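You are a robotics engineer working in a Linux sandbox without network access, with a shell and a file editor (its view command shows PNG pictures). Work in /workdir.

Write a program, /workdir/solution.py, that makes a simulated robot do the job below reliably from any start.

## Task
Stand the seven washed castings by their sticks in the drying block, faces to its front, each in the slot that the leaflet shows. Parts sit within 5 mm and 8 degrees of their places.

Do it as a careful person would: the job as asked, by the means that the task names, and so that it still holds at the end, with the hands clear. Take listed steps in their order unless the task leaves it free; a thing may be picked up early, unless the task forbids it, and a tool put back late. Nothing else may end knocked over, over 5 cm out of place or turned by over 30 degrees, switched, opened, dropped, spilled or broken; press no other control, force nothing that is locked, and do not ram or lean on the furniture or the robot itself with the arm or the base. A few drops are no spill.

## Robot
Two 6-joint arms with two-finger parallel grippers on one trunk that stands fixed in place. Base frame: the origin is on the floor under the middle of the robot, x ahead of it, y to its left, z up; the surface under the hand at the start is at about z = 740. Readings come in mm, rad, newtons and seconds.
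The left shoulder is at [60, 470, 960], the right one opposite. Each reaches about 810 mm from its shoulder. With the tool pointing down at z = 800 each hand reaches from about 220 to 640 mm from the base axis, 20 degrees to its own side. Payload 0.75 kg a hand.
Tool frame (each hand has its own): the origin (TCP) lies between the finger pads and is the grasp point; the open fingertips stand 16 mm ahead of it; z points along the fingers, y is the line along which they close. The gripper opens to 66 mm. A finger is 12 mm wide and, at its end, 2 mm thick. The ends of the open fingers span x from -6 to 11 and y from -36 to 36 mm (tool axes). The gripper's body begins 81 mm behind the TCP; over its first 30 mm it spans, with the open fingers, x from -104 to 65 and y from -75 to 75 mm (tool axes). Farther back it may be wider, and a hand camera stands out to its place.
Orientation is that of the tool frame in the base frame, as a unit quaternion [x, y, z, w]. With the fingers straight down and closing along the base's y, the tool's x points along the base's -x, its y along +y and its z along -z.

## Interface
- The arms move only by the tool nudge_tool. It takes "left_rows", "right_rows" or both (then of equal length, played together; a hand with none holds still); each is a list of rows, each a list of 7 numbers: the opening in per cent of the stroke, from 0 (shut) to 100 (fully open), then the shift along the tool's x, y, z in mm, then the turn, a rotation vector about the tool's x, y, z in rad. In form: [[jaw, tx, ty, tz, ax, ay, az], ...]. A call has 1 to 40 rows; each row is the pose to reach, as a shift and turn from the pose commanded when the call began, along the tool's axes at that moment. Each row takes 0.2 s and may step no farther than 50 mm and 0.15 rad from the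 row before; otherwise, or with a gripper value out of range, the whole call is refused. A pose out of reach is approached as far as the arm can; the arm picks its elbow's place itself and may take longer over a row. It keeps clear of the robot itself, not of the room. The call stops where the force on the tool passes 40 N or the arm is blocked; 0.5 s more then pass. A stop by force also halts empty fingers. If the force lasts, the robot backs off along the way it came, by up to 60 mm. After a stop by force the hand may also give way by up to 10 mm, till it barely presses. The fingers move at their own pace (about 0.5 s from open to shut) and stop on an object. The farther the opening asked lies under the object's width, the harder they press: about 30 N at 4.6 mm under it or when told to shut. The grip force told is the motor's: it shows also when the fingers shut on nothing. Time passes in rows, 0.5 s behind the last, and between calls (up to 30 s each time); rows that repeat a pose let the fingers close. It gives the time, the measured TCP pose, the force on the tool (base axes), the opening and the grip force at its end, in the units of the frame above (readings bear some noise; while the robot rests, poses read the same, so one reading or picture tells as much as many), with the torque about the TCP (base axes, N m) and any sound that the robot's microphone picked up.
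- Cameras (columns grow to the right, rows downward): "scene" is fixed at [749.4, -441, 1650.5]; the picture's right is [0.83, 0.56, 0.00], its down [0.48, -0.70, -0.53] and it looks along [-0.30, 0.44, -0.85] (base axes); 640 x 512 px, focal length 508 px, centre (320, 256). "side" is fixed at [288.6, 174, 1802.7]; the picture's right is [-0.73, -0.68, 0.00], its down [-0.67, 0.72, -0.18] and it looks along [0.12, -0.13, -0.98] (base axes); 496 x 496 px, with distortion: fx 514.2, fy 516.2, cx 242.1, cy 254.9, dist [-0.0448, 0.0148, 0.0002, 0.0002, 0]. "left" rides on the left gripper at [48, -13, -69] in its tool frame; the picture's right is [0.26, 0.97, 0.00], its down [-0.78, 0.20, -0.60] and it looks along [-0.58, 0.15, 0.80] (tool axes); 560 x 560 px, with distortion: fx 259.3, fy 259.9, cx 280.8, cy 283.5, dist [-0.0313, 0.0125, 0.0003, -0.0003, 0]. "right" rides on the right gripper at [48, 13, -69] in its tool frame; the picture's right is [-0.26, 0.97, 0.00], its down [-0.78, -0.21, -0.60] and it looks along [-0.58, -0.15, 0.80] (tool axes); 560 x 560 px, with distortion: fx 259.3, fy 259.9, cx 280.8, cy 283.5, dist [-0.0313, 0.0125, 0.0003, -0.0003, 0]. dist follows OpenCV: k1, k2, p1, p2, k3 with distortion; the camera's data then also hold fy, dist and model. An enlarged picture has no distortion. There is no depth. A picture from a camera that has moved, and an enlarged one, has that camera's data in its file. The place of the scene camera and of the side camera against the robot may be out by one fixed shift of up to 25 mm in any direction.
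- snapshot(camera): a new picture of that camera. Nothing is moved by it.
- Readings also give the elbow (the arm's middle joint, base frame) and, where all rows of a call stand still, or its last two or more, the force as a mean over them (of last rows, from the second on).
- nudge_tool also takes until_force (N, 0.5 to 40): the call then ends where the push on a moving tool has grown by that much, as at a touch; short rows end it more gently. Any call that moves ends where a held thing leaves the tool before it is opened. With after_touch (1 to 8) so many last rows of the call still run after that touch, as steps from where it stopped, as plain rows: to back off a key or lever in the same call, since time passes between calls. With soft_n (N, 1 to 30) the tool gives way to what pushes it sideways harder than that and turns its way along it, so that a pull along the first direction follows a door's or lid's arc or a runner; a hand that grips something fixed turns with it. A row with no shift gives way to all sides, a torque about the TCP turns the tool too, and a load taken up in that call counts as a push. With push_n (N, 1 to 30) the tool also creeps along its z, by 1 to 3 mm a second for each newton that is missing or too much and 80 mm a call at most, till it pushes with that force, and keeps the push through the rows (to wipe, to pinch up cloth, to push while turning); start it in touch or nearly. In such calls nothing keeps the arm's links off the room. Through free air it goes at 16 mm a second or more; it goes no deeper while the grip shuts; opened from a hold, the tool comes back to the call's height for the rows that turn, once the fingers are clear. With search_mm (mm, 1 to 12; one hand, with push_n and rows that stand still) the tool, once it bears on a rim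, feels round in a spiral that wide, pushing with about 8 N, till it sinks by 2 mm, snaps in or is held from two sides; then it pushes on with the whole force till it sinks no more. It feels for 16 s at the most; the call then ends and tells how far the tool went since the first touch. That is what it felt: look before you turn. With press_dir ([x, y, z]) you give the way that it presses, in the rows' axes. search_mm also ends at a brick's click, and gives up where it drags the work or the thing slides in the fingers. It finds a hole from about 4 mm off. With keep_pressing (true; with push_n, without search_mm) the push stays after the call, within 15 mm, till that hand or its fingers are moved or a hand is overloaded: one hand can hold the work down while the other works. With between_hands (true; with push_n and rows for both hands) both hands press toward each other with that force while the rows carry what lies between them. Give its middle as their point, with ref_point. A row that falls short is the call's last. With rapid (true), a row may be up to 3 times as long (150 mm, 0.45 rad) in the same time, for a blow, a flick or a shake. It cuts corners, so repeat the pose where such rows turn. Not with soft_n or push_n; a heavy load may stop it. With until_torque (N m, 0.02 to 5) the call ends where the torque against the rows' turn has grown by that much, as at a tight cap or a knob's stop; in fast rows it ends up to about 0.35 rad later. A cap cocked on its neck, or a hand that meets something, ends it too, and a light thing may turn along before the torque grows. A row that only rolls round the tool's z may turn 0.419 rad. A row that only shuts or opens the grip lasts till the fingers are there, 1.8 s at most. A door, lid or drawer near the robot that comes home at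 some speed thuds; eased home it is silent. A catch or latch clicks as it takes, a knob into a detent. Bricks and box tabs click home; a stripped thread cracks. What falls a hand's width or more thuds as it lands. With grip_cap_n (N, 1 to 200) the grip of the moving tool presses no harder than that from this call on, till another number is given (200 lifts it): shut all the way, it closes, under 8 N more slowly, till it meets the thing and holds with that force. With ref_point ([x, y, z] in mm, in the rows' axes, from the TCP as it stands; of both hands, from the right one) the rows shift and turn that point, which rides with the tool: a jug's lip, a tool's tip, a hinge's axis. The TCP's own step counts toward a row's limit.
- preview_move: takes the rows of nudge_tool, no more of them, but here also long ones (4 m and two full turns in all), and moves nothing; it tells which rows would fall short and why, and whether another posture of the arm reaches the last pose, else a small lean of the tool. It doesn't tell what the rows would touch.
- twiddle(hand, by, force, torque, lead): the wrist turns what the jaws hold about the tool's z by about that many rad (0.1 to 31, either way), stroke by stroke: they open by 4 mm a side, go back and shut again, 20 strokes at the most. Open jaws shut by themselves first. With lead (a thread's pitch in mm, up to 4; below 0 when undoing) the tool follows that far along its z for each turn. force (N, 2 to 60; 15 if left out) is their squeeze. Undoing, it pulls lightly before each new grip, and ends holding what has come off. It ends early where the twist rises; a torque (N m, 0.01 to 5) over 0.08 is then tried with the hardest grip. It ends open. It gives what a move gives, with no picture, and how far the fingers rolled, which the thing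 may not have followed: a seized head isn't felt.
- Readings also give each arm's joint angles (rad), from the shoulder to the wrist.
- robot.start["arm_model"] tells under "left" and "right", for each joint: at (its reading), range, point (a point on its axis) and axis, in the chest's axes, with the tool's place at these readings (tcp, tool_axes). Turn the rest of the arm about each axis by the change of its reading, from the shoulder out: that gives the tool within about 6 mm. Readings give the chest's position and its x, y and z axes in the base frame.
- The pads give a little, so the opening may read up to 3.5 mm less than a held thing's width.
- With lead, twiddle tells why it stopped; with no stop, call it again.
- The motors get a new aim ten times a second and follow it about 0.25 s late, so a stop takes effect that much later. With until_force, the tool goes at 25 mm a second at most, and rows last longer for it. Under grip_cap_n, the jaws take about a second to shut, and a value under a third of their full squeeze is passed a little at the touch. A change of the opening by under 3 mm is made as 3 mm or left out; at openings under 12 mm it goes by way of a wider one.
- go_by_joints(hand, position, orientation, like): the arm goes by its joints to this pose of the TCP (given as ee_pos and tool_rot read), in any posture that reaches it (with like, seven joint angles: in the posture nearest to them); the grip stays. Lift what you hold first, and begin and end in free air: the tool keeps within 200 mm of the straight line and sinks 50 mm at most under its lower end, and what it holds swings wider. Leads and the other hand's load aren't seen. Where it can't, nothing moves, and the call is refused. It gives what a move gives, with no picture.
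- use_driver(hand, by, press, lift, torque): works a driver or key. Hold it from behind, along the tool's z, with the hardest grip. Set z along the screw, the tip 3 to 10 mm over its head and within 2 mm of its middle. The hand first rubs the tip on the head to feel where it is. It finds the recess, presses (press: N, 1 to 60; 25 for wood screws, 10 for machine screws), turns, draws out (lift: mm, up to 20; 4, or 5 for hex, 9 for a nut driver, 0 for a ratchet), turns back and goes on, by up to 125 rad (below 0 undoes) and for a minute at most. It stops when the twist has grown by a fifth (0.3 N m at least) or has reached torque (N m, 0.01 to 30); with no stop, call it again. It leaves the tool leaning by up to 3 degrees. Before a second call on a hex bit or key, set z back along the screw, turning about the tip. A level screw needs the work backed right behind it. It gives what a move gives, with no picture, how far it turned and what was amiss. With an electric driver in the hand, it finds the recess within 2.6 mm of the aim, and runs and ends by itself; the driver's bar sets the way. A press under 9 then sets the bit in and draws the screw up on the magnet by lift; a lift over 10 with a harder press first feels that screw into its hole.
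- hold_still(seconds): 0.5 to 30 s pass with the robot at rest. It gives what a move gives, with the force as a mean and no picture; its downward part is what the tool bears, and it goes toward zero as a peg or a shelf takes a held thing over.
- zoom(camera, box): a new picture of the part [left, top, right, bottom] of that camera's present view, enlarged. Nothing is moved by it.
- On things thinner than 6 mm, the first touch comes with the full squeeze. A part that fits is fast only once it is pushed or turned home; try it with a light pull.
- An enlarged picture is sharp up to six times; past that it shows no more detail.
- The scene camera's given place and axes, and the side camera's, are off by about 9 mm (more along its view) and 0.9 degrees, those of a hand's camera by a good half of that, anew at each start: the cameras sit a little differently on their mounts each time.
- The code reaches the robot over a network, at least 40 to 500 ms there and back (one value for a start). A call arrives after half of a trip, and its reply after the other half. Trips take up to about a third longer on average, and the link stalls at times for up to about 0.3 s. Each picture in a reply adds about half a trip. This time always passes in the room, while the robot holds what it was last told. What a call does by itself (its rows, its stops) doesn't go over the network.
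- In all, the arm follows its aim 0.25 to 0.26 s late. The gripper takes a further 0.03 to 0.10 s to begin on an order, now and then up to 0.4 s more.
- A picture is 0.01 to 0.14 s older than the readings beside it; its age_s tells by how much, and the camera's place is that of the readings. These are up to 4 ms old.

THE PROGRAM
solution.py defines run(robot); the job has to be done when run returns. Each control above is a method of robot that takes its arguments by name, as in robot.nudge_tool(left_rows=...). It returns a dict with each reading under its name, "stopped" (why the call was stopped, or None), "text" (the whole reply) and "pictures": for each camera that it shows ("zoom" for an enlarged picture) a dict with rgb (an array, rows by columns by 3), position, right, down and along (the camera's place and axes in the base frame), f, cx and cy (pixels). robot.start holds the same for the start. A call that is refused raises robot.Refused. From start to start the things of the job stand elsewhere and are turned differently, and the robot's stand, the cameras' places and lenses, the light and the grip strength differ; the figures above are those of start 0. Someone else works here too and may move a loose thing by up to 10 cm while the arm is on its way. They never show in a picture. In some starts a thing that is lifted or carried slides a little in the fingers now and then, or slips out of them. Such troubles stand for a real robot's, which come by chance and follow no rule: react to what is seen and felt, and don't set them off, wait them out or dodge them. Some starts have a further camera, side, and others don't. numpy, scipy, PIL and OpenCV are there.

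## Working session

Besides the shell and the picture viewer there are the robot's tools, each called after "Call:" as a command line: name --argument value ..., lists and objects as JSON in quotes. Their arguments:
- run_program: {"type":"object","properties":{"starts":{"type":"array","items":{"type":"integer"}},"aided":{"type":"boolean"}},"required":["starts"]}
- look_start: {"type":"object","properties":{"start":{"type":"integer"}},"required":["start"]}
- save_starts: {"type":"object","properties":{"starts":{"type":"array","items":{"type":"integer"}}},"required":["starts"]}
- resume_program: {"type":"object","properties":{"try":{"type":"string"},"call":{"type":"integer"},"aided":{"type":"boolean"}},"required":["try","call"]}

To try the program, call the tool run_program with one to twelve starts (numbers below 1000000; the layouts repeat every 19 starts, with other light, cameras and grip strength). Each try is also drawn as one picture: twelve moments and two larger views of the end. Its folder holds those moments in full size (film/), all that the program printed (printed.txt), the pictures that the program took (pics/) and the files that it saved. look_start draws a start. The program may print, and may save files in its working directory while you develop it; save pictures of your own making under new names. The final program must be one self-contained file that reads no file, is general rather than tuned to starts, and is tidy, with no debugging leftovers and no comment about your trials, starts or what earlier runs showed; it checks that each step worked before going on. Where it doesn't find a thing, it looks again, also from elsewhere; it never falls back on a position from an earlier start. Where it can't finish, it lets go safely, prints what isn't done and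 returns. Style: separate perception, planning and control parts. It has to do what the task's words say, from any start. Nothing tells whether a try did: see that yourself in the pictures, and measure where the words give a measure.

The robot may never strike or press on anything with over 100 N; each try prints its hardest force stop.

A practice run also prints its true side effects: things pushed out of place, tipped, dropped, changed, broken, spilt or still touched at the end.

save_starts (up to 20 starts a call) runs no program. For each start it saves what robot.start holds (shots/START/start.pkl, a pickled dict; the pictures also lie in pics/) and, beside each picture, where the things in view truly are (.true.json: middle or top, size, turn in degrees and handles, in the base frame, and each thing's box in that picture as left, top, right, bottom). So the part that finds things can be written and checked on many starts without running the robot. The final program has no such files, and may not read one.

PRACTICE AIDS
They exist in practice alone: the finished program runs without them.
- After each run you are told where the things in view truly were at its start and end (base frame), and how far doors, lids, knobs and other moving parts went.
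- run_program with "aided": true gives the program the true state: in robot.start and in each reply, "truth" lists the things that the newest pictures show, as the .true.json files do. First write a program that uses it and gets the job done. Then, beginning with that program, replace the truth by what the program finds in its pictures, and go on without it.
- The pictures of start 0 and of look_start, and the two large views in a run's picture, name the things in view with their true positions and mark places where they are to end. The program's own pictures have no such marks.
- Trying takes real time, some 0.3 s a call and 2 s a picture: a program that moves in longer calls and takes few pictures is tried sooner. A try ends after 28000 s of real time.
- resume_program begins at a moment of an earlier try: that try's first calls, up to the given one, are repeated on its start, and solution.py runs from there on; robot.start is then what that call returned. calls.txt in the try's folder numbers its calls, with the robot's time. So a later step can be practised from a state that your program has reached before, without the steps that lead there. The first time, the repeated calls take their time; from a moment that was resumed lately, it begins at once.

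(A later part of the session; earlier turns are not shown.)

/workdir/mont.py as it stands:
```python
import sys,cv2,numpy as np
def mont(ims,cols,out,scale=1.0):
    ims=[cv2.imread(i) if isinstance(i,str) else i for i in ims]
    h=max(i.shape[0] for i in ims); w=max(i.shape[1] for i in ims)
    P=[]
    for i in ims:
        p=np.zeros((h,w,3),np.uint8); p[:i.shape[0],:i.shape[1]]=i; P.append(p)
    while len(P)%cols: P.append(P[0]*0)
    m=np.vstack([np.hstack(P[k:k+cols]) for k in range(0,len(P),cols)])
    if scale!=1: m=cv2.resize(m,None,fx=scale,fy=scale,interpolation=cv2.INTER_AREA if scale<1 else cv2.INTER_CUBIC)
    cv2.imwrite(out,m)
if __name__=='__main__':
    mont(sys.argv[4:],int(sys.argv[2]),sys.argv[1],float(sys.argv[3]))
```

```bash
cd /workdir && cat src/70_job.py; cat dev.py build.py lg.sh rl.py ed.py
```

```text
# ======================================================================================================
# The job
# ======================================================================================================

FINGER_BOX, MAT_BOX = [120, 110, 440, 430], [130, 0, 430, 300]
# Where a hand stands (x, y to its own side, z, lean) to see its fingers, and to find the board; in the base frame.
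FINGER_LOOKS = ((360, 380, 970, -20), (370, 240, 950, 5), (400, 320, 980, -10), (340, 440, 960, -25))
BOARD_LOOKS = ((370, 240, 950, 5), (400, 330, 950, 5), (350, 160, 950, 0), (420, 240, 970, 15))
# The lines (x, z, lean) along which the hands look the board over.
SURVEY_LINES = ((-50, 940, 5), (-90, 950, 20), (-10, 970, 8))
EDGE_GRIP = (7.0, 11.5)
MOST_TURNS, MOST_SEARCHES = 12, 3


class Job:
    def __init__(self, robot):
        self.arms = [Arm(robot, side) for side in ("left", "right")]
        self.scene = Scene(None, {})
        self.survey_lines = itertools.cycle(SURVEY_LINES)

    # ---- getting to know the arms and the board ----

    def prepare(self):
        """Find each camera's place on its hand, and each arm's place at the board."""
        for arm in self.arms:
            arm.jump(arm.own_side(*FINGER_LOOKS[0]))
        for arm in self.arms:
            self.find_camera(arm)
            self.find_board(arm)
            self.park(arm)

    @staticmethod
    def find_camera(arm):
        for spot in FINGER_LOOKS:
            arm.follow([arm.chain.solve(arm.own_side(*spot))], 30)
            views, openings = [], []
            for opening in (44, FULL_OPENING):
                arm.set_jaws(opening, 2)
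                views.append(View(arm.picture(FINGER_BOX), arm.told_mount))
                openings.append(arm.opening)
            mount = locate_mount(views, openings)
            if mount is not None:
                trace("mount", mount[:3, 3])
                arm.mount = mount
                return
            trace("EVENT no mount")
        raise Trouble(f"the {arm.side} camera doesn't show the fingers")

    @staticmethod
    def find_board(arm):
        for spot in BOARD_LOOKS:
            arm.follow([arm.chain.solve(arm.own_side(*spot))], 30)
            view = arm.look(MAT_BOX)
            if arm.fix_on_mat(view):
                arm.cast = mat_colour(view)
                return
            trace("EVENT no board")
        raise Trouble(f"the {arm.side} camera doesn't show the board")

    def park(self, arm):
        goal = arm.base() @ arm.own_side(340, 400, 970, 0)
        if np.linalg.norm(difference(goal, arm.pose())[:3]) > 30:
            self.go(arm, goal)

    def go(self, arm, goal, load=()):
        """Go to a pose by a way that is clear of the things."""
        if self.scene.block is None:
            return arm.slide(goal, pace=30)
        pieces = hand_pieces(FULL_OPENING if arm.jaws > GRIP_OPENING else GRIP_OPENING) + list(load)
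        line = route(arm, goal, pieces, self.scene.obstacles)
        if line is None:
            raise Trouble(f"the {arm.side} arm finds no clear way")
        arm.travel(line)

    def look_over(self, x, z, lean):
        """Views of the whole board, taken along a line."""
        views = []
        for arm in self.arms:
            arm.jaws = FULL_OPENING
            spots = [pointing((x, arm.sign * y, z), lean * DEG) for y in range(380, 79, -30)]
            spots = [spot for spot in spots if arm.spare_reach(spot) > 10]
            for spot in spots[:1] + spots[len(spots) // 2:][:1] + spots[-1:]:
                self.go(arm, spot)
                arm.fix_on_mat(arm.look(MAT_BOX))
                views.append(arm.look())
            self.park(arm)
        return views

    def survey(self, wanted):
        """Note where the block and the castings are.  If any of the wanted ones doesn't show, look from elsewhere too."""
        views = []
        for line in itertools.islice(self.survey_lines, len(SURVEY_LINES)):
            views += self.look_over(*line)
            scene = find_scene(views, self.scene.done)
            if scene is not None:
                self.scene = scene
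                trace("scene", scene.block[:2, 3], sorted(map(CASTINGS.index, scene.done)), {CASTINGS.index(c): p[:3, 3].round() for c, p in scene.poses.items() if c not in scene.done})
                if all(casting in scene.poses for casting in wanted):
                    return
            trace("EVENT survey incomplete")
        if scene is None:
            raise Trouble("the drying block is nowhere to be seen")

    # ---- taking a casting ----

    def come_close(self, move):
        """Bring the open fingers over the stick, looking on the way.  Gives whether the move can go on as planned."""
        arm, casting = move.arm, move.casting
        pose = planned = self.scene.poses[casting]
        arm.jaws = GRIP_OPENING
        self.go(arm, backed(move.tool(pose), HOVER))
        for height in (45, 14):
            arm.slide(backed(move.tool(pose), height), pace=15)
            view = arm.look()
            arm.fix_on_mat(view)
            pose = fit_casting(arm.placed(view), casting, pose)
            if pose is None:
                raise Trouble(f"the {casting.name} isn't where it was")
            self.scene = self.scene.with_pose(casting, pose)
            if not still_fits(self.scene, move, planned):
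                trace("EVENT replan")
                arm.slide(backed(move.tool(planned), HOVER), pace=20)
                return False
        return True

    def take(self, move):
        """Pinch the stick and lift the casting."""
        arm, casting, pose = move.arm, move.casting, self.scene.poses[move.casting]

        def near_enough():
            miss = difference(move.tool(pose) @ frame(PAD), arm.pose() @ frame(PAD))
            trace("pick miss", miss[:3], miss[3:] / DEG)
            return abs(miss[0]) < 3 and abs(miss[1]) < 2 and -4.5 < miss[2] < 1.2

        arm.slide(raised(move.tool(pose), 3), pace=6)
        if not (arm.home_in(raised(move.tool(pose), 1), near_enough) and arm.bow_to(move.tool(pose)[2, 3], 1.2)):
            raise Trouble(f"the fingers don't get down to the {casting.name}'s stick")
        arm.set_jaws(0, 3)
        if not EDGE_GRIP[0] < arm.opening < EDGE_GRIP[1]:
            raise Trouble(f"the fingers missed the {casting.name}'s stick")
        tool = arm.pose()
        held = between_pads(inverse(tool) @ pose)
        held = fit_held(self.look_at_stick(arm, held), held, CLOSING_DOUBT)
        if held is None:
            raise Trouble(f"the {casting.name}'s stick isn't between the fingers")
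        trace("keep", "held", held)
        arm.load, self.scene = (casting, held), self.scene.without(casting)
        arm.slide(raised(tool, 18), pace=6)
        arm.slide(way_up(self.scene, arm, tool), pace=20)

    @staticmethod
    def look_at_stick(arm, held):
        return arm.look(arm.box_around(apply(arm.pose() @ held, [(-6, 0, 0), (gripped_at(held), 0, 0)]))).at(arm.mount)

    def hold_has_lasted(self, arm):
        """Whether the stick lies in the fingers as before.  If it doesn't, note roughly how it lies now."""
        casting, held = arm.load
        if not arm.holds_something():
            raise Trouble(f"the {casting.name} fell")
        if still_held(self.look_at_stick(arm, held), held) is not None:
            return True
        arm.load = casting, search_held(arm.look().at(arm.mount), casting, held)
        trace("EVENT moved in hand", round(gripped_at(arm.load[1]) - gripped_at(held)), round((lean_of(held) - lean_of(arm.load[1])) / DEG))
        return False

    # ---- laying it down ----

    def lay_down(self, arm, rest=None):
        """Lay the casting on the rails: at this rest if possible, else at a free one."""
        for _ in range(3):
            casting, held = arm.load
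            way = way_down(self.scene, self.arms, arm, casting, held, rest)
            if way is None:
                raise Trouble(f"there is no place to lay the {casting.name} down")
            rest, tool = way
            trace("lay down", rest[:3, 3], lean_of(held) / DEG, lean_of(inverse(tool) @ rest) / DEG)
            self.go(arm, backed(tool, HOVER), [load_piece(casting, held)])
            if self.hold_has_lasted(arm) or held_alike(held, arm.load[1]):
                break
        arm.fix_on_mat(arm.look(MAT_BOX))
        arm.slide(raised(tool, 45), pace=15)
        arm.slide(raised(tool, 30), pace=6)
        arm.slide(raised(tool, 3), pace=6, touching=True)
        arm.bow_to(tool[2, 3] - 0.3, 1.0)
        arm.relax()
        arm.let_go(GRIP_OPENING)
        self.scene = self.scene.with_pose(casting, rest)
        arm.slide(backed(tool, 18), backed(tool, HOVER), pace=15)

    # ---- standing it up ----

    def fix_on_block(self, arm, view):
        """Learn where the arm is from a view, past the held stick, of the marks on the block."""
        shaft = apply(arm.pose() @ arm.load[1], at_height(rectangle((35, 0), np.array([36, STICK_HALF_WIDTH + 1])), 0.0))
        found = locate_at_block(without_things(view, [shaft]), self.scene.block, arm.camera_doubt())
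        return found is not None and arm.learn(found[0], found[1] + spread_of(0.05, 0.02 * DEG))

    def aim_at_slot(self, arm):
        """Look at the stick over its slot, and learn where the arm is.  Gives the casting's pose in the tool frame, or None."""
        casting, held = arm.load
        marks = apply(self.scene.block, at_height([np.add(casting.slot, (-9, -12)), np.add(dot_of(casting), (-9, 9))], BLOCK_Z))
        view = arm.look(arm.box_around(np.vstack([marks, apply(arm.pose() @ held, [(gripped_at(held) - 8, 0, 0)])])))
        held = still_held(view.at(arm.mount), held)
        if held is None:
            raise Trouble(f"the {casting.name} has moved in the fingers")
        return held if self.fix_on_block(arm, view) else None

    def sink(self, arm, casting, held, before, aside=0.0, depth=SLOT_DEPTH - 1.5, bias=1.5):
        """Put the stick's tip into the slot's mouth, aiming that far before it, and the stick down.  Gives whether it went in."""
        block, tip = self.scene.block, held[:3, 3]
        mouth, way = nudged(standing(block, casting, 0.0, before), np.r_[0, aside, 0, 0, 0, 0]), arm.shoulder_way(tip)

        def miss():
            return apply(arm.pose(), tip) - mouth[:3, 3]

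        def near_enough():
            across = (miss() - way * miss()[2] / way[2]) @ block[:3, :3]
            trace("slot miss", across[:2], round(miss()[2], 1), difference(mouth, arm.pose() @ held)[3:] / DEG)
            return abs(across[0]) < 0.6 and abs(across[1]) < 1.1 and 1 < miss()[2] < 7

        arm.home_in(nudged(mouth, np.r_[4 * way / way[2], 0, 0, 0]) @ inverse(held), near_enough)
        arm.bow(tip, miss()[2] + 5)
        trace("bow", miss())
        # An arm that is held up gives way outwards, which would wedge the tip: so aim inwards, the more the more it strays.
        inwards, push = bias * unit(way * (-1, -1, 0) * np.sign(way[2])), 5.0
        shift = inwards
        while miss()[2] > -depth and push < 14 and np.linalg.norm(miss()[:2]) < 5.5:
            last = miss()[2]
            arm.press(nudged(mouth, np.r_[shift + (0, 0, last - push), 0, 0, 0]) @ inverse(held))
            trace("sink", push, shift[:2], miss(), difference(mouth, arm.pose() @ held)[3:] / DEG)
            if miss()[2] < last - 2.5:
                shift, push = np.zeros(3), 6.0
            else:
                shift, push = shift - miss() * (1, 1, 0) + inwards, push + 2.5
        arm.relax()
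        return miss()[2] < -0.6 * depth

    def insert(self, arm):
        """Carry the casting to its slot and put its stick in."""
        casting, held = arm.load

        def tool(*stage):
            return standing(self.scene.block, casting, *stage) @ inverse(held)

        for stage in SLOT_LOOKS:
            self.go(arm, tool(*stage), [load_piece(casting, held)])
            if not self.hold_has_lasted(arm):
                raise Trouble(f"the {casting.name} has moved in the fingers")
            if self.fix_on_block(arm, arm.look()):
                break
            trace("EVENT no block at first look")
        else:
            raise Trouble("the block isn't where it was")
        for before in (0.0, -2.5, 2.5):
            arm.slide(tool(18), tool(9), pace=8)
            seen = self.aim_at_slot(arm)
            if seen is None:
                trace("EVENT no block at close look")
                continue
            if self.sink(arm, casting, seen, before):
                view = arm.look(arm.box_around(apply(standing(self.scene.block, casting), [(12, -15, 0), (12, 32, 0), (50, 0, 0)])))
                if fit_shaft(view, arm.pose() @ seen, SLOT_DEPTH + 2, gripped_at(seen) - 4) is None:
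                    break
                return
            trace("EVENT stall")
            arm.slide(raised(arm.pose(), BLOCK_Z + 16 - apply(arm.pose(), held[:3, 3])[2]), pace=5, touching=True)
        raise Trouble(f"the {casting.name}'s stick doesn't go into its slot")

    def stand(self, arm):
        """Stand the casting in its slot, let go, and see that it stays."""
        casting = arm.load[0]
        self.insert(arm)
        arm.let_go(GRIP_OPENING)
        self.scene = self.scene.with_standing(casting)
        arm.slide(arm.pose() @ frame((0, 0, -30)), pace=8)
        arm.jaws = 50
        arm.slide(nudged(arm.pose(), np.r_[-25, 0, 10, 0, 0, 0]), pace=15)
        if not stands_in_slot(arm.look(), self.scene.block, casting):
            self.scene = replace(self.scene, done=self.scene.done - {casting})
            raise Trouble(f"the {casting.name} doesn't seem to stand in its slot")
        arm.jaws = GRIP_OPENING

    # ---- when a step goes wrong ----

    @staticmethod
    def draw_back(arm):
        """Take the hand away from where it is: a load upwards, out of any slot, and level fingers out from under a casting."""
        tool = arm.pose()
        level = tool[2, 2] > -0.6 and arm.load is None
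        arm.slide(tool @ frame((0, 0, -35)) if level else raised(tool, 32), pace=8, touching=True)
        arm.slide(nudged(arm.pose(), np.r_[-30, 0, 25, 0, 0, 0]), pace=15, touching=True)
        arm.regain_aim()

    def put_back(self, arm):
        """Take a casting to where it shows against the mat, see how it is held, and lay it down."""
        casting, held = arm.load
        any_swing = load_piece(casting, *(swung(held, angle) for angle in np.arange(0, 360, 30) * DEG))
        spot = next((spot for spot in (pointing((-70, arm.pose()[1, 3] + arm.sign * aside, 900), 15 * DEG) for aside in range(0, 400, 25))
                     if arm.spare_reach(spot) > 20), arm.pose())
        self.go(arm, spot, [any_swing])
        self.hold_has_lasted(arm)
        self.lay_down(arm)

    def clear(self, arm):
        """Get a hand empty and out of the way."""
        for attempt in range(4):
            try:
                if arm.load is None or not arm.holds_something():
                    arm.let_go(max(arm.jaws, GRIP_OPENING))
                elif attempt == 3:
                    arm.set_down(BOARD_Z + 20, GRIP_OPENING)
                self.draw_back(arm)
                if arm.load is not None:
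                    self.put_back(arm)
                return self.park(arm)
            except Trouble as trouble:
                report(trouble)
        raise Trouble(f"the {arm.side} hand can't be got clear")

    # ---- the whole ----

    def carry_out(self, move):
        arm = move.arm
        trace("MOVE", CASTINGS.index(move.casting), arm.side, move.along, round(move.lean / DEG), None if move.rest is None else move.rest[:2, 3])
        for other in self.arms:
            if other is not arm:
                self.park(other)
        if self.come_close(move):
            self.take(move)
            if self.hold_has_lasted(arm) and move.rest is None and can_stand(self.scene, arm, *arm.load):
                self.stand(arm)
            else:
                self.lay_down(arm, move.rest)

    def work(self):
        """Stand the castings, row by row.  A casting is given up when it has had its turns, or can't be found or taken."""
        self.prepare()
        self.survey(CASTINGS)
        turns, searches = dict.fromkeys(CASTINGS, MOST_TURNS), 0
        while left := [casting for casting in CASTINGS if casting not in self.scene.done and turns[casting] > 0]:
            due = [casting for casting in left if casting.step == left[0].step]
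            move = next_move(self.scene, self.arms, due)
            if move is None and searches == MOST_SEARCHES:
                turns.update(dict.fromkeys(due, 0))
                searches = 0
            elif move is None:
                trace("EVENT no move")
                searches += 1
                self.survey(due)
            else:
                turns[move.casting] -= 1
                try:
                    self.carry_out(move)
                except Trouble as trouble:
                    report(trouble)
                    self.clear(move.arm)
                    self.survey(left)
            if len(self.scene.done) == len(CASTINGS):
                self.survey(CASTINGS)

    def run(self):
        try:
            self.work()
        except Trouble as trouble:
            report(trouble)
        for arm in self.arms:
            try:
                self.park(arm)
            except Trouble as trouble:
                report(trouble)
        left = [casting.name for casting in CASTINGS if casting not in self.scene.done]
        print(f"Not done: the {', the '.join(left)}." if left else "All seven castings stand in their slots.")


def report(trouble):
    trace("EVENT", trouble)


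def run(robot):
    Job(robot).run()


# ---- development hooks ----
import pickle as _pickle, time as _time
np.set_printoptions(suppress=True, linewidth=220, precision=2)
_LOG, _TXT, _N = [], open("log.txt", "w"), [0]


def trace(*w):
    if w[0] == "picture":
        arm, p = w[1], w[2]; _N[0] += 1
        cv2.imwrite(f"p{_N[0]:03d}.png", p["rgb"][..., ::-1])
        _LOG.append(("picture", _N[0], arm.side, {k: v for k, v in p.items() if k != "rgb"}, arm.pose(), arm.mount, arm.opening, arm.cast, arm.joints, arm.camera_doubt()))
        print(f"  [p{_N[0]:03d} {arm.side} f={p['f']:.0f} tcp {arm.pose()[:3, 3].round(1)}]", file=_TXT)
    elif w[0] == "play":
        arm, r = w[1], w[2]; h = arm.side
        print(f"  t={r['t']} {h} tcp {arm.pose()[:3, 3].round(1)} o {arm.opening} F {r[h + '_contact_force']} e {(1e3 * (arm.joints - arm.aim)).round().astype(int)} {r['stopped'] or ''} {r.get('sound') or r.get('sounds') or ''}", file=_TXT)
        _LOG.append(("play", h, {k: v for k, v in r.items() if k != "pictures"}, arm.aim, arm.joints))
    elif w[0] in ("fix", "follow", "keep"):
        _LOG.append(w)
        if w[0] == "follow": print("      miss", (1e3 * (w[4] - w[2])).round().astype(int), "turn", (1e3 * w[3]).round().astype(int), file=_TXT)
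    else:
        print(*w, file=_TXT)
        if str(w[0]).startswith("EVENT"): print(_N[0], " ".join(map(str, w))[6:70])
    _TXT.flush()


_run = run


def run(robot):
    try:
        _run(robot)
        p = robot.snapshot(camera="scene")["pictures"]["scene"]; cv2.imwrite("end_scene.png", p["rgb"][..., ::-1])
    finally:
        _pickle.dump(_LOG, open("log.pkl", "wb"))
import glob,sys
src=''.join(open(f).read() for f in sorted(glob.glob('/workdir/src/*.py'))).rstrip('\n')+'\n'
open('/workdir/sol.py','w').write(src)
if len(sys.argv)>1:
    open('/workdir/solution.py','w').write(src+''.join('\n'+open(a).read() for a in sys.argv[1:] if a!='final'))
#!/bin/bash
# lg.sh run from to : log between pictures
sed -n "/\[p$(printf %03d $2) /,/\[p$(printf %03d $3) /p" runs/$1/log.txt | cut -c1-${4:-140}
import pickle,cv2,numpy as np, sol
from sol import *
from mont import mont
np.set_printoptions(suppress=True,linewidth=200,precision=2)
class Run:
    def __init__(s,name):
        s.dir='/workdir/runs/'+name; s.log=pickle.load(open(s.dir+'/log.pkl','rb')); s.pics={}
        for k,e in enumerate(s.log):
            if e[0]=='picture':
                nxt=s.log[k+1] if k+1<len(s.log) else ('',)
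                s.pics[e[1]]=dict(side=e[2],meta=e[3],tool=e[4],mount=e[5],opening=e[6],cast=e[7],joints=e[8],doubt=e[9],seen=nxt[3] if nxt[0]=='fix' else None)
    def view(s,n):
        p=s.pics[n]; pic=dict(p['meta'],rgb=cv2.imread(f'{s.dir}/p{n:03d}.png')[...,::-1])
        v=View(pic,p['tool']@p['mount'] if p['seen'] is None else p['seen']); hide_fingers(v,p['mount'],p['opening']); set_tones(v,mat_colour(v) if p['cast'] is None else p['cast']); return v
def bgr(v): return np.ascontiguousarray(v.rgb[...,::-1]).astype(np.uint8)
def grey(a): return np.repeat((np.clip(a,0,1)*255).astype(np.uint8)[...,None],3,2)
def dots(im,uv,col=(0,255,0),r=1.2):
    for u in np.reshape(uv,(-1,2)): cv2.circle(im,tuple(int(x) for x in u*16),int(r*16),col,-1,cv2.LINE_AA,4)
    return im
def sub(f,a,b,cnt=1):
    f='/workdir/src/'+f if not f.startswith('/') else f
    s=open(f).read(); assert a in s,(f,a); open(f,'w').write(s.replace(a,b,cnt))
def between(f,a,b,new):
    f='/workdir/src/'+f if not f.startswith('/') else f
    s=open(f).read(); i=s.index(a); j=s.index(b,i) if b else len(s); open(f,'w').write(s[:i]+new+s[j:])
```

```bash
cd /workdir && cat exp2.py; ./lg.sh 017_start18 296 306 150 | grep -v "miss \[" | head -120
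```

```text
_insert = Job.insert
def _trials(self, arm):
    casting, held = arm.load
    tool = lambda *stage: standing(self.scene.block, casting, *stage) @ inverse(arm.load[1])
    self.go(arm, tool(*SLOT_LOOKS[0]), [load_piece(casting, held)])
    self.fix_on_block(arm, arm.look())
    k = CASTINGS.index(casting)
    for n, (dx, dy) in enumerate([(0, 0), (1.3, 0), (-1.3, 0), (0, 2), (0, -2), (1, 1.5), (-1, -1.5)]):
        arm.slide(tool(18), tool(9), pace=8)
        held = arm.load[1]
        marks = apply(self.scene.block, at_height([np.add(casting.slot, (-9, -12)), np.add(dot_of(casting), (-9, 9))], BLOCK_Z))
        view = arm.look(arm.box_around(np.vstack([marks, apply(arm.pose() @ held, [(gripped_at(held) - 8, 0, 0)])])))
        seen = fit_held(view.at(arm.mount), held, SWING_DOUBT)
        if seen is None or not self.fix_on_block(arm, view): break
        trace("PIVOT", round((lean_of(seen) - lean_of(held)) / DEG, 1))
        arm.load = casting, seen
        bias = (1.5, 3.0)[(n + k) % 2]
        trace("TRIAL", k, arm.side, dx, dy, bias)
        ok = self.sink(arm, casting, seen, -dx, dy, 11.0, bias)
        trace("RESULT", ok)
        arm.slide(raised(arm.pose(), BLOCK_Z + 16 - apply(arm.pose(), held[:3, 3])[2]), pace=5, touching=True)
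    _insert(self, arm)
Job.insert = _trials
  [p296 right f=683 tcp [ 32.3   9.2 849.5]]
held [ 0.01 -0.   -0.    0.   -0.71  0.37  0.13] [1. 1.]
block marks [-1.8   0.5   0.38] 2.435906
block shares [0.87 1.   0.87]
learn right [-0.05 -0.24 -0.06 -0.01 -0.01 -0.03] 0 [0.2  0.2  0.18 0.05 0.06 0.09]
PIVOT 0.7
TRIAL 5 right 0 2 1.5
  t=2966.1 right tcp [ 33.4   7.8 850.4] o 8.7 F [0.4, 2.3, -3.8] e [ 5 40 12 -1  2 10]  
  t=2967.9 right tcp [ 33.1  10.1 845.2] o 8.7 F [-0.9, -4.1, 2.0] e [-2  1 17  9 -9 -4]  
  t=2969.1 right tcp [ 34.1   7.6 847.7] o 8.7 F [1.5, 4.3, -3.4] e [ 4 43  4 -4 -1 12]  
  t=2970.8 right tcp [ 34.7  13.1 845.7] o 8.7 F [-1.7, -4.7, 2.6] e [-3  5  9  9 -8 -4]  
  t=2972.0 right tcp [ 34.8   8.6 849.9] o 8.7 F [1.1, 3.8, -4.8] e [ 4 43 -4  7  2  1]  
  t=2973.8 right tcp [ 33.8  12.1 845.6] o 8.7 F [-0.9, -2.5, 1.4] e [ -3   1   9  15 -14 -11]  
  t=2974.8 right tcp [ 33.7  11.2 840.4] o 8.7 F [-1.0, -3.1, 4.8] e [-3 -1  8  7 -6 -5]  
bow [ 0.49 -0.24 -1.16]
  t=2977.5 right tcp [ 33.9  11.7 840.4] o 8.7 F [-3.0, -1.6, 7.1] e [ 0 -3  1 -3  0 -7]  
sink 5.0 [-0.59 -1.38] [ 1.43  0.77 -1.08] [ 0.02  0.76 -0.4 ]
  t=2980.3 right tcp [ 33.8  10.2 840. ] o 8.7 F [-2.1, -0.6, 9.7] e [-2 -2 -3 -9  6 -2]  
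sink 7.5 [-2.61 -3.53] [ 1.8  -0.45 -1.39] [-0.26  1.29 -0.31]
  t=2983.1 right tcp [ 31.6  10.1 839.9] o 8.7 F [1.2, -1.4, 11.5] e [-2 -7 -5 -6  7 -7]  
sink 10.0 [-5.   -4.46] [-0.28 -0.46 -1.45] [-0.4   1.4  -0.27]
  t=2986.0 right tcp [ 31.7   9.7 839.8] o 8.7 F [0.8, 1.0, 12.9] e [ -2 -11   2 -24   9   6]  
sink 12.5 [-5.31 -5.38] [ 0.32 -0.46 -1.49] [-0.72  1.98 -0.76]
  t=2987.0 right tcp [ 31.9   9.6 840.2] o 8.7 F [0.9, 0.7, -0.7] e [ 0 22  5  7 -5 -2]  
RESULT False
  t=2989.2 right tcp [ 32.2   9.2 856.4] o 8.7 F [1.7, 3.9, -3.4] e [ 1 47 -5  7  6  3]  
  t=2991.3 right tcp [ 33.1   7.7 848. ] o 8.7 F [-2.0, -4.1, 2.6] e [ 0  3 19 -4 -7  7]  
  [p297 right f=707 tcp [ 32.2   7.7 847.7]]
held [ 0.01  0.   -0.    0.   -0.63  0.21  0.17] [1. 1.]
block marks [-1.15  0.91  0.07] 2.2927277
block shares [0.86 0.98 0.87]
learn right [ 0.11  0.08 -0.08  0.01  0.03  0.01] 0 [0.2  0.2  0.19 0.05 0.06 0.09]
PIVOT 0.6
TRIAL 5 right 0 -2 3.0
  t=2993.5 right tcp [ 34.4   2.2 850. ] o 8.7 F [1.5, 3.1, -3.7] e [ 4 41  7 -8  3 14]  
  t=2995.2 right tcp [ 34.1   9.  847.2] o 8.7 F [-0.7, -3.7, 1.6] e [-2  3 16  2 -6 -1]  
  t=2997.0 right tcp [ 33.8   2.  848.2] o 8.7 F [1.6, 4.1, -3.3] e [ 2 39  6 -3 -1  6]  
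  t=2998.8 right tcp [ 34.4  10.1 846.3] o 8.7 F [-1.1, -3.3, 1.7] e [-1  7  8 11 -5 -3]  
  t=3000.6 right tcp [ 33.    4.5 848.9] o 8.7 F [1.2, 4.1, -3.3] e [ 6 40  2  6  1  3]  
  t=3002.4 right tcp [ 34.1   8.6 846.6] o 8.7 F [-1.0, -4.1, 1.9] e [-1  6  9  9 -1 -5]  
  t=3003.6 right tcp [ 33.8   9.2 840.1] o 8.7 F [-0.4, -1.7, 3.7] e [-1  1  6  0 -3  4]  
bow [ 0.79  1.88 -1.41]
  t=3006.3 right tcp [ 34.2   8.3 840. ] o 8.7 F [1.2, 0.9, 6.2] e [ 1  5 -5 -4  3  0]  
sink 5.0 [-1.2  -2.75] [ 1.72  1.83 -1.49] [-0.46  0.76 -0.31]
  t=3009.1 right tcp [ 31.2   4.  839.7] o 8.7 F [2.6, 3.6, 8.0] e [ 3  2 -3 -9  9  1]  
sink 7.5 [-4.12 -7.34] [-0.83 -2.43 -1.72] [-0.44  1.25 -0.44]
  t=3011.9 right tcp [ 31.7   4.1 839.7] o 8.7 F [-0.1, -1.1, 8.7] e [ 1 -6 -3 -8  5 -6]  
sink 10.0 [-4.48 -7.66] [-0.48 -2.23 -1.73] [-0.55  1.17 -0.51]
  t=3014.7 right tcp [ 32.3   4.4 839.6] o 8.7 F [2.1, 0.2, 11.2] e [  0  -5  -8 -11  12  -9]  
sink 12.5 [-5.2  -8.18] [ 0.63 -1.95 -1.81] [-0.51  1.69 -0.48]
  t=3015.7 right tcp [ 32.6   4.2 840. ] o 8.7 F [-0.1, -0.7, -0.7] e [ 1 23  6  3  1  2]  
RESULT False
  t=3017.8 right tcp [ 33.5   4.8 857.1] o 8.7 F [2.0, 3.7, -4.2] e [ 1 43 -2  2  1  2]  
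  t=3020.0 right tcp [ 33.1   7.8 848.3] o 8.7 F [-0.9, -2.6, 2.1] e [ 0  9 12  1 -1  8]  
  [p298 right f=703 tcp [ 32.1   7.7 848. ]]
held [ 0.01  0.02 -0.   -0.04 -0.14  0.23  0.18] [0.96 1.  ]
block marks [-1.69  0.36  0.26] 2.267173
block shares [0.87 1.   0.87]
learn right [ 0.02  0.03 -0.01 -0.   -0.02 -0.03] 0 [0.2  0.2  0.19 0.05 0.06 0.09]
PIVOT 0.1
TRIAL 5 right 1 1.5 1.5
  t=3022.2 right tcp [ 36.2   6.1 847.7] o 8.7 F [-0.9, -0.7, -3.0] e [ 2 43 16 -5  1  9]  
  t=3023.9 right tcp [ 35.6  12.6 848.3] o 8.7 F [-1.3, -4.2, 1.7] e [-3  3 13  5 -5  0]  
  t=3025.1 right tcp [ 35.    8.3 848.8] o 8.7 F [1.3, 3.7, -2.7] e [ 4 43  2 -4  0  9]  
  t=3026.9 right tcp [ 34.9  12.6 846.6] o 8.7 F [-1.0, -3.5, 1.6] e [ -4   1  14   4 -10  -3]  
  t=3027.9 right tcp [ 34.3  11.1 840. ] o 8.7 F [-0.8, -3.8, 4.2] e [-1  0 12  0  1  4]  
bow [ 0.27  0.07 -1.6 ]
  t=3030.6 right tcp [ 35.2  11.7 839.9] o 8.7 F [1.3, -0.4, 5.5] e [  1   0   2 -10   4  11]  
sink 5.0 [-0.6  -1.38] [ 1.79  1.86 -1.55] [-0.61  0.91 -0.1 ]
  t=3033.4 right tcp [ 33.3   9.2 839.4] o 8.7 F [-0.1, 1.5, 9.4] e [ 2 -1 -2 -8  8  0]  
sink 7.5 [-2.99 -4.61] [ 0.14 -0.92 -2.02] [-0.26  1.17 -0.14]
  t=3036.2 right tcp [ 33.2   9.1 839.3] o 8.7 F [-0.8, -1.6, 10.9] e [ 1 -7 -2 -9  9  4]  
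sink 10.0 [-3.73 -5.07] [ 0.26 -0.64 -2.14] [-0.73  1.38 -0.04]
  t=3039.0 right tcp [ 35.7   9.1 838.6] o 8.7 F [0.7, -0.2, 11.8] e [ -6  -9  -8 -13   4  -3]  
sink 12.5 [-4.59 -5.81] [ 2.7  -0.54 -2.8 ] [-0.84  1.4  -0.1 ]
  t=3039.9 right tcp [ 35.8   9.  839. ] o 8.7 F [-0.6, -0.9, 0.0] e [ 0 21  8  1 -5 -1]  
RESULT False
  t=3042.1 right tcp [ 35.9   8.9 856.7] o 8.7 F [2.0, 3.7, -3.5] e [ 0 43  3 -3 -4 10]  
  t=3044.1 right tcp [ 32.7   8.2 849.9] o 8.7 F [-1.8, -4.2, 1.4] e [-1  1 13  6 -2 -5]  
  [p299 right f=686 tcp [ 31.7   8.1 849.4]]
held [ 0.01  0.03 -0.   -0.1   0.81  1.37  0.29] [0.81 0.88]
block marks [-1.91  0.39  0.23] 2.2523117
block shares [0.87 1.   0.87]
learn right [-0.11 -0.06 -0.08 -0.   -0.01  0.01] 0 [0.18 0.19 0.18 0.05 0.06 0.08]
PIVOT -0.8
TRIAL 5 right -1 -1.5 3.0
  t=3046.3 right tcp [ 34.3   4.8 849. ] o 8.7 F [1.3, 4.8, -1.4] e [ 3 45 -4  8  0 -8]  
  t=3048.1 right tcp [ 32.2  10.  846.3] o 8.7 F [-0.8, -2.0, 1.3] e [ 0  2 12  3 -6  3]  
  t=3049.8 right tcp [ 32.1   3.6 847.7] o 8.7 F [1.4, 4.3, -3.8] e [ 6 47 -1  2  4  7]  
  t=3051.6 right tcp [ 32.9   7.8 844.6] o 8.7 F [-1.2, -4.0, 1.7] e [ -2   3  11  11 -10  -7]  
  t=3052.6 right tcp [ 32.8   7.3 838.9] o 8.7 F [-0.9, -4.3, 3.7] e [0 4 6 7 0 0]  
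bow [ 0.66 -0.52 -2.52]
  t=3055.4 right tcp [ 34.    6.9 838.9] o 8.7 F [0.5, 1.2, 4.4] e [-2 -2 -2 -5 -2 -3]  
sink 5.0 [-1.2  -2.75] [ 2.44 -0.02 -2.5 ] [-0.27  0.62 -0.27]
  t=3058.2 right tcp [ 31.1   3.7 838.4] o 8.7 F [1.5, -1.3, 8.1] e [-3 -3 -3 -8  6  2]  
sink 7.5 [-4.83 -5.48] [-0.07 -3.   -2.9 ] [-0.51  1.09 -0.01]
  t=3060.9 right tcp [ 30.6   3.6 838. ] o 8.7 F [1.5, 0.3, 9.7] e [ -4  -8  -1 -10   9   3]  
sink 10.0 [-5.96 -5.24] [-0.29 -2.99 -3.31] [-0.64  1.37  0.04]
  t=3063.7 right tcp [ 30.8   5.6 837.5] o 8.7 F [0.0, 0.4, 13.6] e [ -4  -9  -6 -14  12   2]  
sink 12.5 [-6.86 -4.99] [ 0.24 -0.86 -3.72] [-0.81  1.78 -0.08]
  t=3064.7 right tcp [ 30.9   5.4 837.9] o 8.7 F [0.1, 2.4, 1.2] e [ 1 24 10 -7 -1 16]  
RESULT False
  t=3066.9 right tcp [ 31.1   5.5 857.2] o 8.7 F [0.8, 3.2, -3.2] e [ 1 45 -2  3 -1  6]  
  t=3068.7 right tcp [-21.7   6.4 871.1] o 8.7 F [1.7, 4.2, -3.6] e [-2 39  7 -3 -5  8]  
  [p300 right f=830 tcp [-22.5   6.  870.9]]
held [ 0.01  0.08 -0.   -0.09 -0.84  1.59  0.39] [0.85 0.88]
  [p301 right f=259 tcp [-22.5   6.  870.9]]
block marks [ 1.25 -0.29 -0.4 ] 4.087002
block shares [0.76 0.71 0.92]
learn right [ 0.12 -0.64  0.23 -0.05 -0.01  0.06] 0 [0.1  0.16 0.11 0.02 0.03 0.04]
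  t=3072.4 right tcp [ 32.9   8.  849.3] o 8.7 F [-1.0, -3.1, 2.1] e [ 4  2 16  4 -1  0]  
  [p302 right f=686 tcp [ 32.2   7.8 849.1]]
held [ 0.01  0.11 -0.   -0.12 -1.    1.55  0.44] [0.74 0.82]
block marks [-0.29  1.31 -0.56] 2.2982538
block shares [0.87 1.   0.84]
learn right [-0.05  0.91 -0.31  0.06  0.03 -0.05] 1 [0.18 0.19 0.18 0.05 0.06 0.09]
  t=3074.6 right tcp [ 35.3   6.6 849.2] o 8.7 F [0.6, 3.9, -3.5] e [ 4 48 -2 -4  6  3]  
  t=3075.7 right tcp [ 34.2   9.7 845.3] o 8.7 F [-1.0, -3.4, 2.2] e [-2  4 12  9 -5 -4]  
  t=3076.8 right tcp [ 33.7   9.  837.8] o 8.7 F [-1.7, -3.5, 2.5] e [-2  3  9  7 -6  0]  
bow [ 0.16  0.11 -3.73]
```

```bash
cd /workdir && ls runs/017_start18 | tail -12; python mont.py v/a.png 4 0.6 runs/017_start18/p{297,298,299,300,301,302,303,304}.png
```

```text
p457.png
p458.png
p459.png
p460.png
p461.png
p462.png
p463.png
p464.png
p465.png
pics
printed.txt
solution.py
```

```bash
cd /workdir && ./lg.sh 017_start18 302 306 150 | grep -v "miss \[" | head -50; ./lg.sh 017_start18 286 296 150 | grep -E "held|TRIAL|RESULT|bow|\[p|MOVE" | head -60
```

```text
  [p302 right f=686 tcp [ 32.2   7.8 849.1]]
held [ 0.01  0.11 -0.   -0.12 -1.    1.55  0.44] [0.74 0.82]
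block marks [-0.29  1.31 -0.56] 2.2982538
block shares [0.87 1.   0.84]
learn right [-0.05  0.91 -0.31  0.06  0.03 -0.05] 1 [0.18 0.19 0.18 0.05 0.06 0.09]
  t=3074.6 right tcp [ 35.3   6.6 849.2] o 8.7 F [0.6, 3.9, -3.5] e [ 4 48 -2 -4  6  3]  
  t=3075.7 right tcp [ 34.2   9.7 845.3] o 8.7 F [-1.0, -3.4, 2.2] e [-2  4 12  9 -5 -4]  
  t=3076.8 right tcp [ 33.7   9.  837.8] o 8.7 F [-1.7, -3.5, 2.5] e [-2  3  9  7 -6  0]  
bow [ 0.16  0.11 -3.73]
  t=3079.6 right tcp [ 34.    9.6 837.7] o 8.7 F [0.6, -0.7, 5.7] e [ 0 -2  2 -6  0  3]  
sink 5.0 [-0.6  -1.37] [ 1.29  1.69 -3.79] [-0.48  0.53 -0.27]
  t=3082.3 right tcp [ 33.4   6.5 836.8] o 8.7 F [0.5, 0.2, 8.9] e [-1 -3  0 -7  5  6]  
sink 7.5 [-2.49 -4.44] [ 0.93 -1.26 -4.63] [-0.74  0.83 -0.02]
  t=3085.1 right tcp [ 32.7   7.  836.1] o 8.7 F [1.7, 1.0, 9.8] e [-2 -8 -2 -8  5  2]  
sink 10.0 [-4.02 -4.55] [ 0.36 -0.66 -5.26] [-0.82  1.01 -0.07]
  t=3087.9 right tcp [ 27.2   3.6 822.7] o 8.7 F [-0.1, 2.6, 1.7] e [ 2  3  9 -1 -6  2]  
sink 12.5 [-4.99 -5.27] [ -6.22  -4.88 -18.84] [ 0.1  -0.23 -0.32]
  t=3088.8 right tcp [ 27.3   3.5 822.6] o 8.7 F [0.5, 1.4, -1.4] e [ 1 26  6  3 -1  3]  
  [p303 right f=916 tcp [ 26.7   3.3 822.2]]
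shaft [ 0.    0.54  4.09 -0.02  4.88 -0.08] [0.67]
  t=3090.2 right tcp [ 27.2   3.4 822.7] o 23.8 F [0.7, 1.0, -1.7] e [ 2 26  6  2  1  4]  
  t=3092.4 right tcp [ -0.5   0.8 834.2] o 23.8 F [2.1, 3.5, -3.7] e [-3 43  5 -6 -4  6]  
  t=3094.2 right tcp [-26.5   2.  845.6] o 49.9 F [2.4, 3.6, -3.4] e [ 1 41  0  1 -1  6]  
  [p304 right f=259 tcp [-27.3   2.  845. ]]
standing [ 3.55 -0.11  0.62 -4.63  4.95 -0.06] 0.56
EVENT the brick portal doesn't seem to stand in its slot
  t=3095.3 right tcp [-26.5   1.9 845.7] o 49.9 F [2.0, 3.8, -3.2] e [ 1 40  1 -1 -2  6]  
  t=3097.7 right tcp [-60.1   1.7 858.6] o 49.9 F [1.9, 2.5, -2.3] e [ 2 40 -3  6 -2  3]  
  t=3099.7 right tcp [-88.8   2.9 884. ] o 49.9 F [-0.2, 4.6, -3.7] e [-4 39 -3 -1 -6  0]  
  t=3107.3 right tcp [ -30.5 -299.2  967.3] o 49.9 F [-4.1, -0.2, -1.4] e [ 2 -1 13  0 -1  4]  
  t=3109.7 left tcp [-90.8 379.  951.6] o 65.5 F [-3.6, 2.9, -1.3] e [-1  1 11 -5  2  2]  
  [p305 left f=475 tcp [-90.7 378.7 952.1]]
learn left [ 0.4  -0.35 -0.23  0.01  0.07  0.03] 0 [2.69 2.61 0.86 0.5  0.55 0.12]
  [p306 left f=259 tcp [-90.5 378.3 951.8]]
  [p286 right f=988 tcp [  31.3 -121.2  825.2]]
  [p287 right f=259 tcp [ -18.5 -120.7  853.1]]
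MOVE 5 right 45 17 None
  [p288 right f=259 tcp [-76.6 134.2 808. ]]
  [p289 right f=259 tcp [-61.9 132.3 786. ]]
bow to -2.3
  [p290 right f=816 tcp [-63.6 128.5 767.6]]
held [-0.74  0.11 -0.   -0.01  0.   -0.4  -0.13] [0.93 0.92]
  [p291 right f=802 tcp [-62.3 128.2 877.3]]
held [ 0.01  0.37 -0.    0.02 -1.17  0.59  0.1 ] [1.  0.6]
  [p292 right f=259 tcp [-22.9  10.4 869.5]]
  [p293 right f=610 tcp [ 33.9   7.9 852.6]]
held [ 0.01  0.31 -0.   -0.01 -1.49  0.45  0.08] [1. 1.]
TRIAL 5 right 0 0 3.0
bow [ 0.94  1.7  -0.5 ]
RESULT False
  [p294 right f=649 tcp [ 33.3   8.6 850.9]]
held [ 0.01  0.03 -0.    0.    0.41  0.74  0.12] [1. 1.]
TRIAL 5 right 1.3 0 1.5
bow [ 0.07  1.99 -0.98]
RESULT True
  [p295 right f=677 tcp [ 32.5   8.6 849. ]]
held [ 0.01  0.   -0.    0.01 -1.29 -0.37  0.11] [1. 1.]
TRIAL 5 right -1.3 0 3.0
bow [ 0.11 -0.69 -1.01]
RESULT False
  [p296 right f=683 tcp [ 32.3   9.2 849.5]]
```

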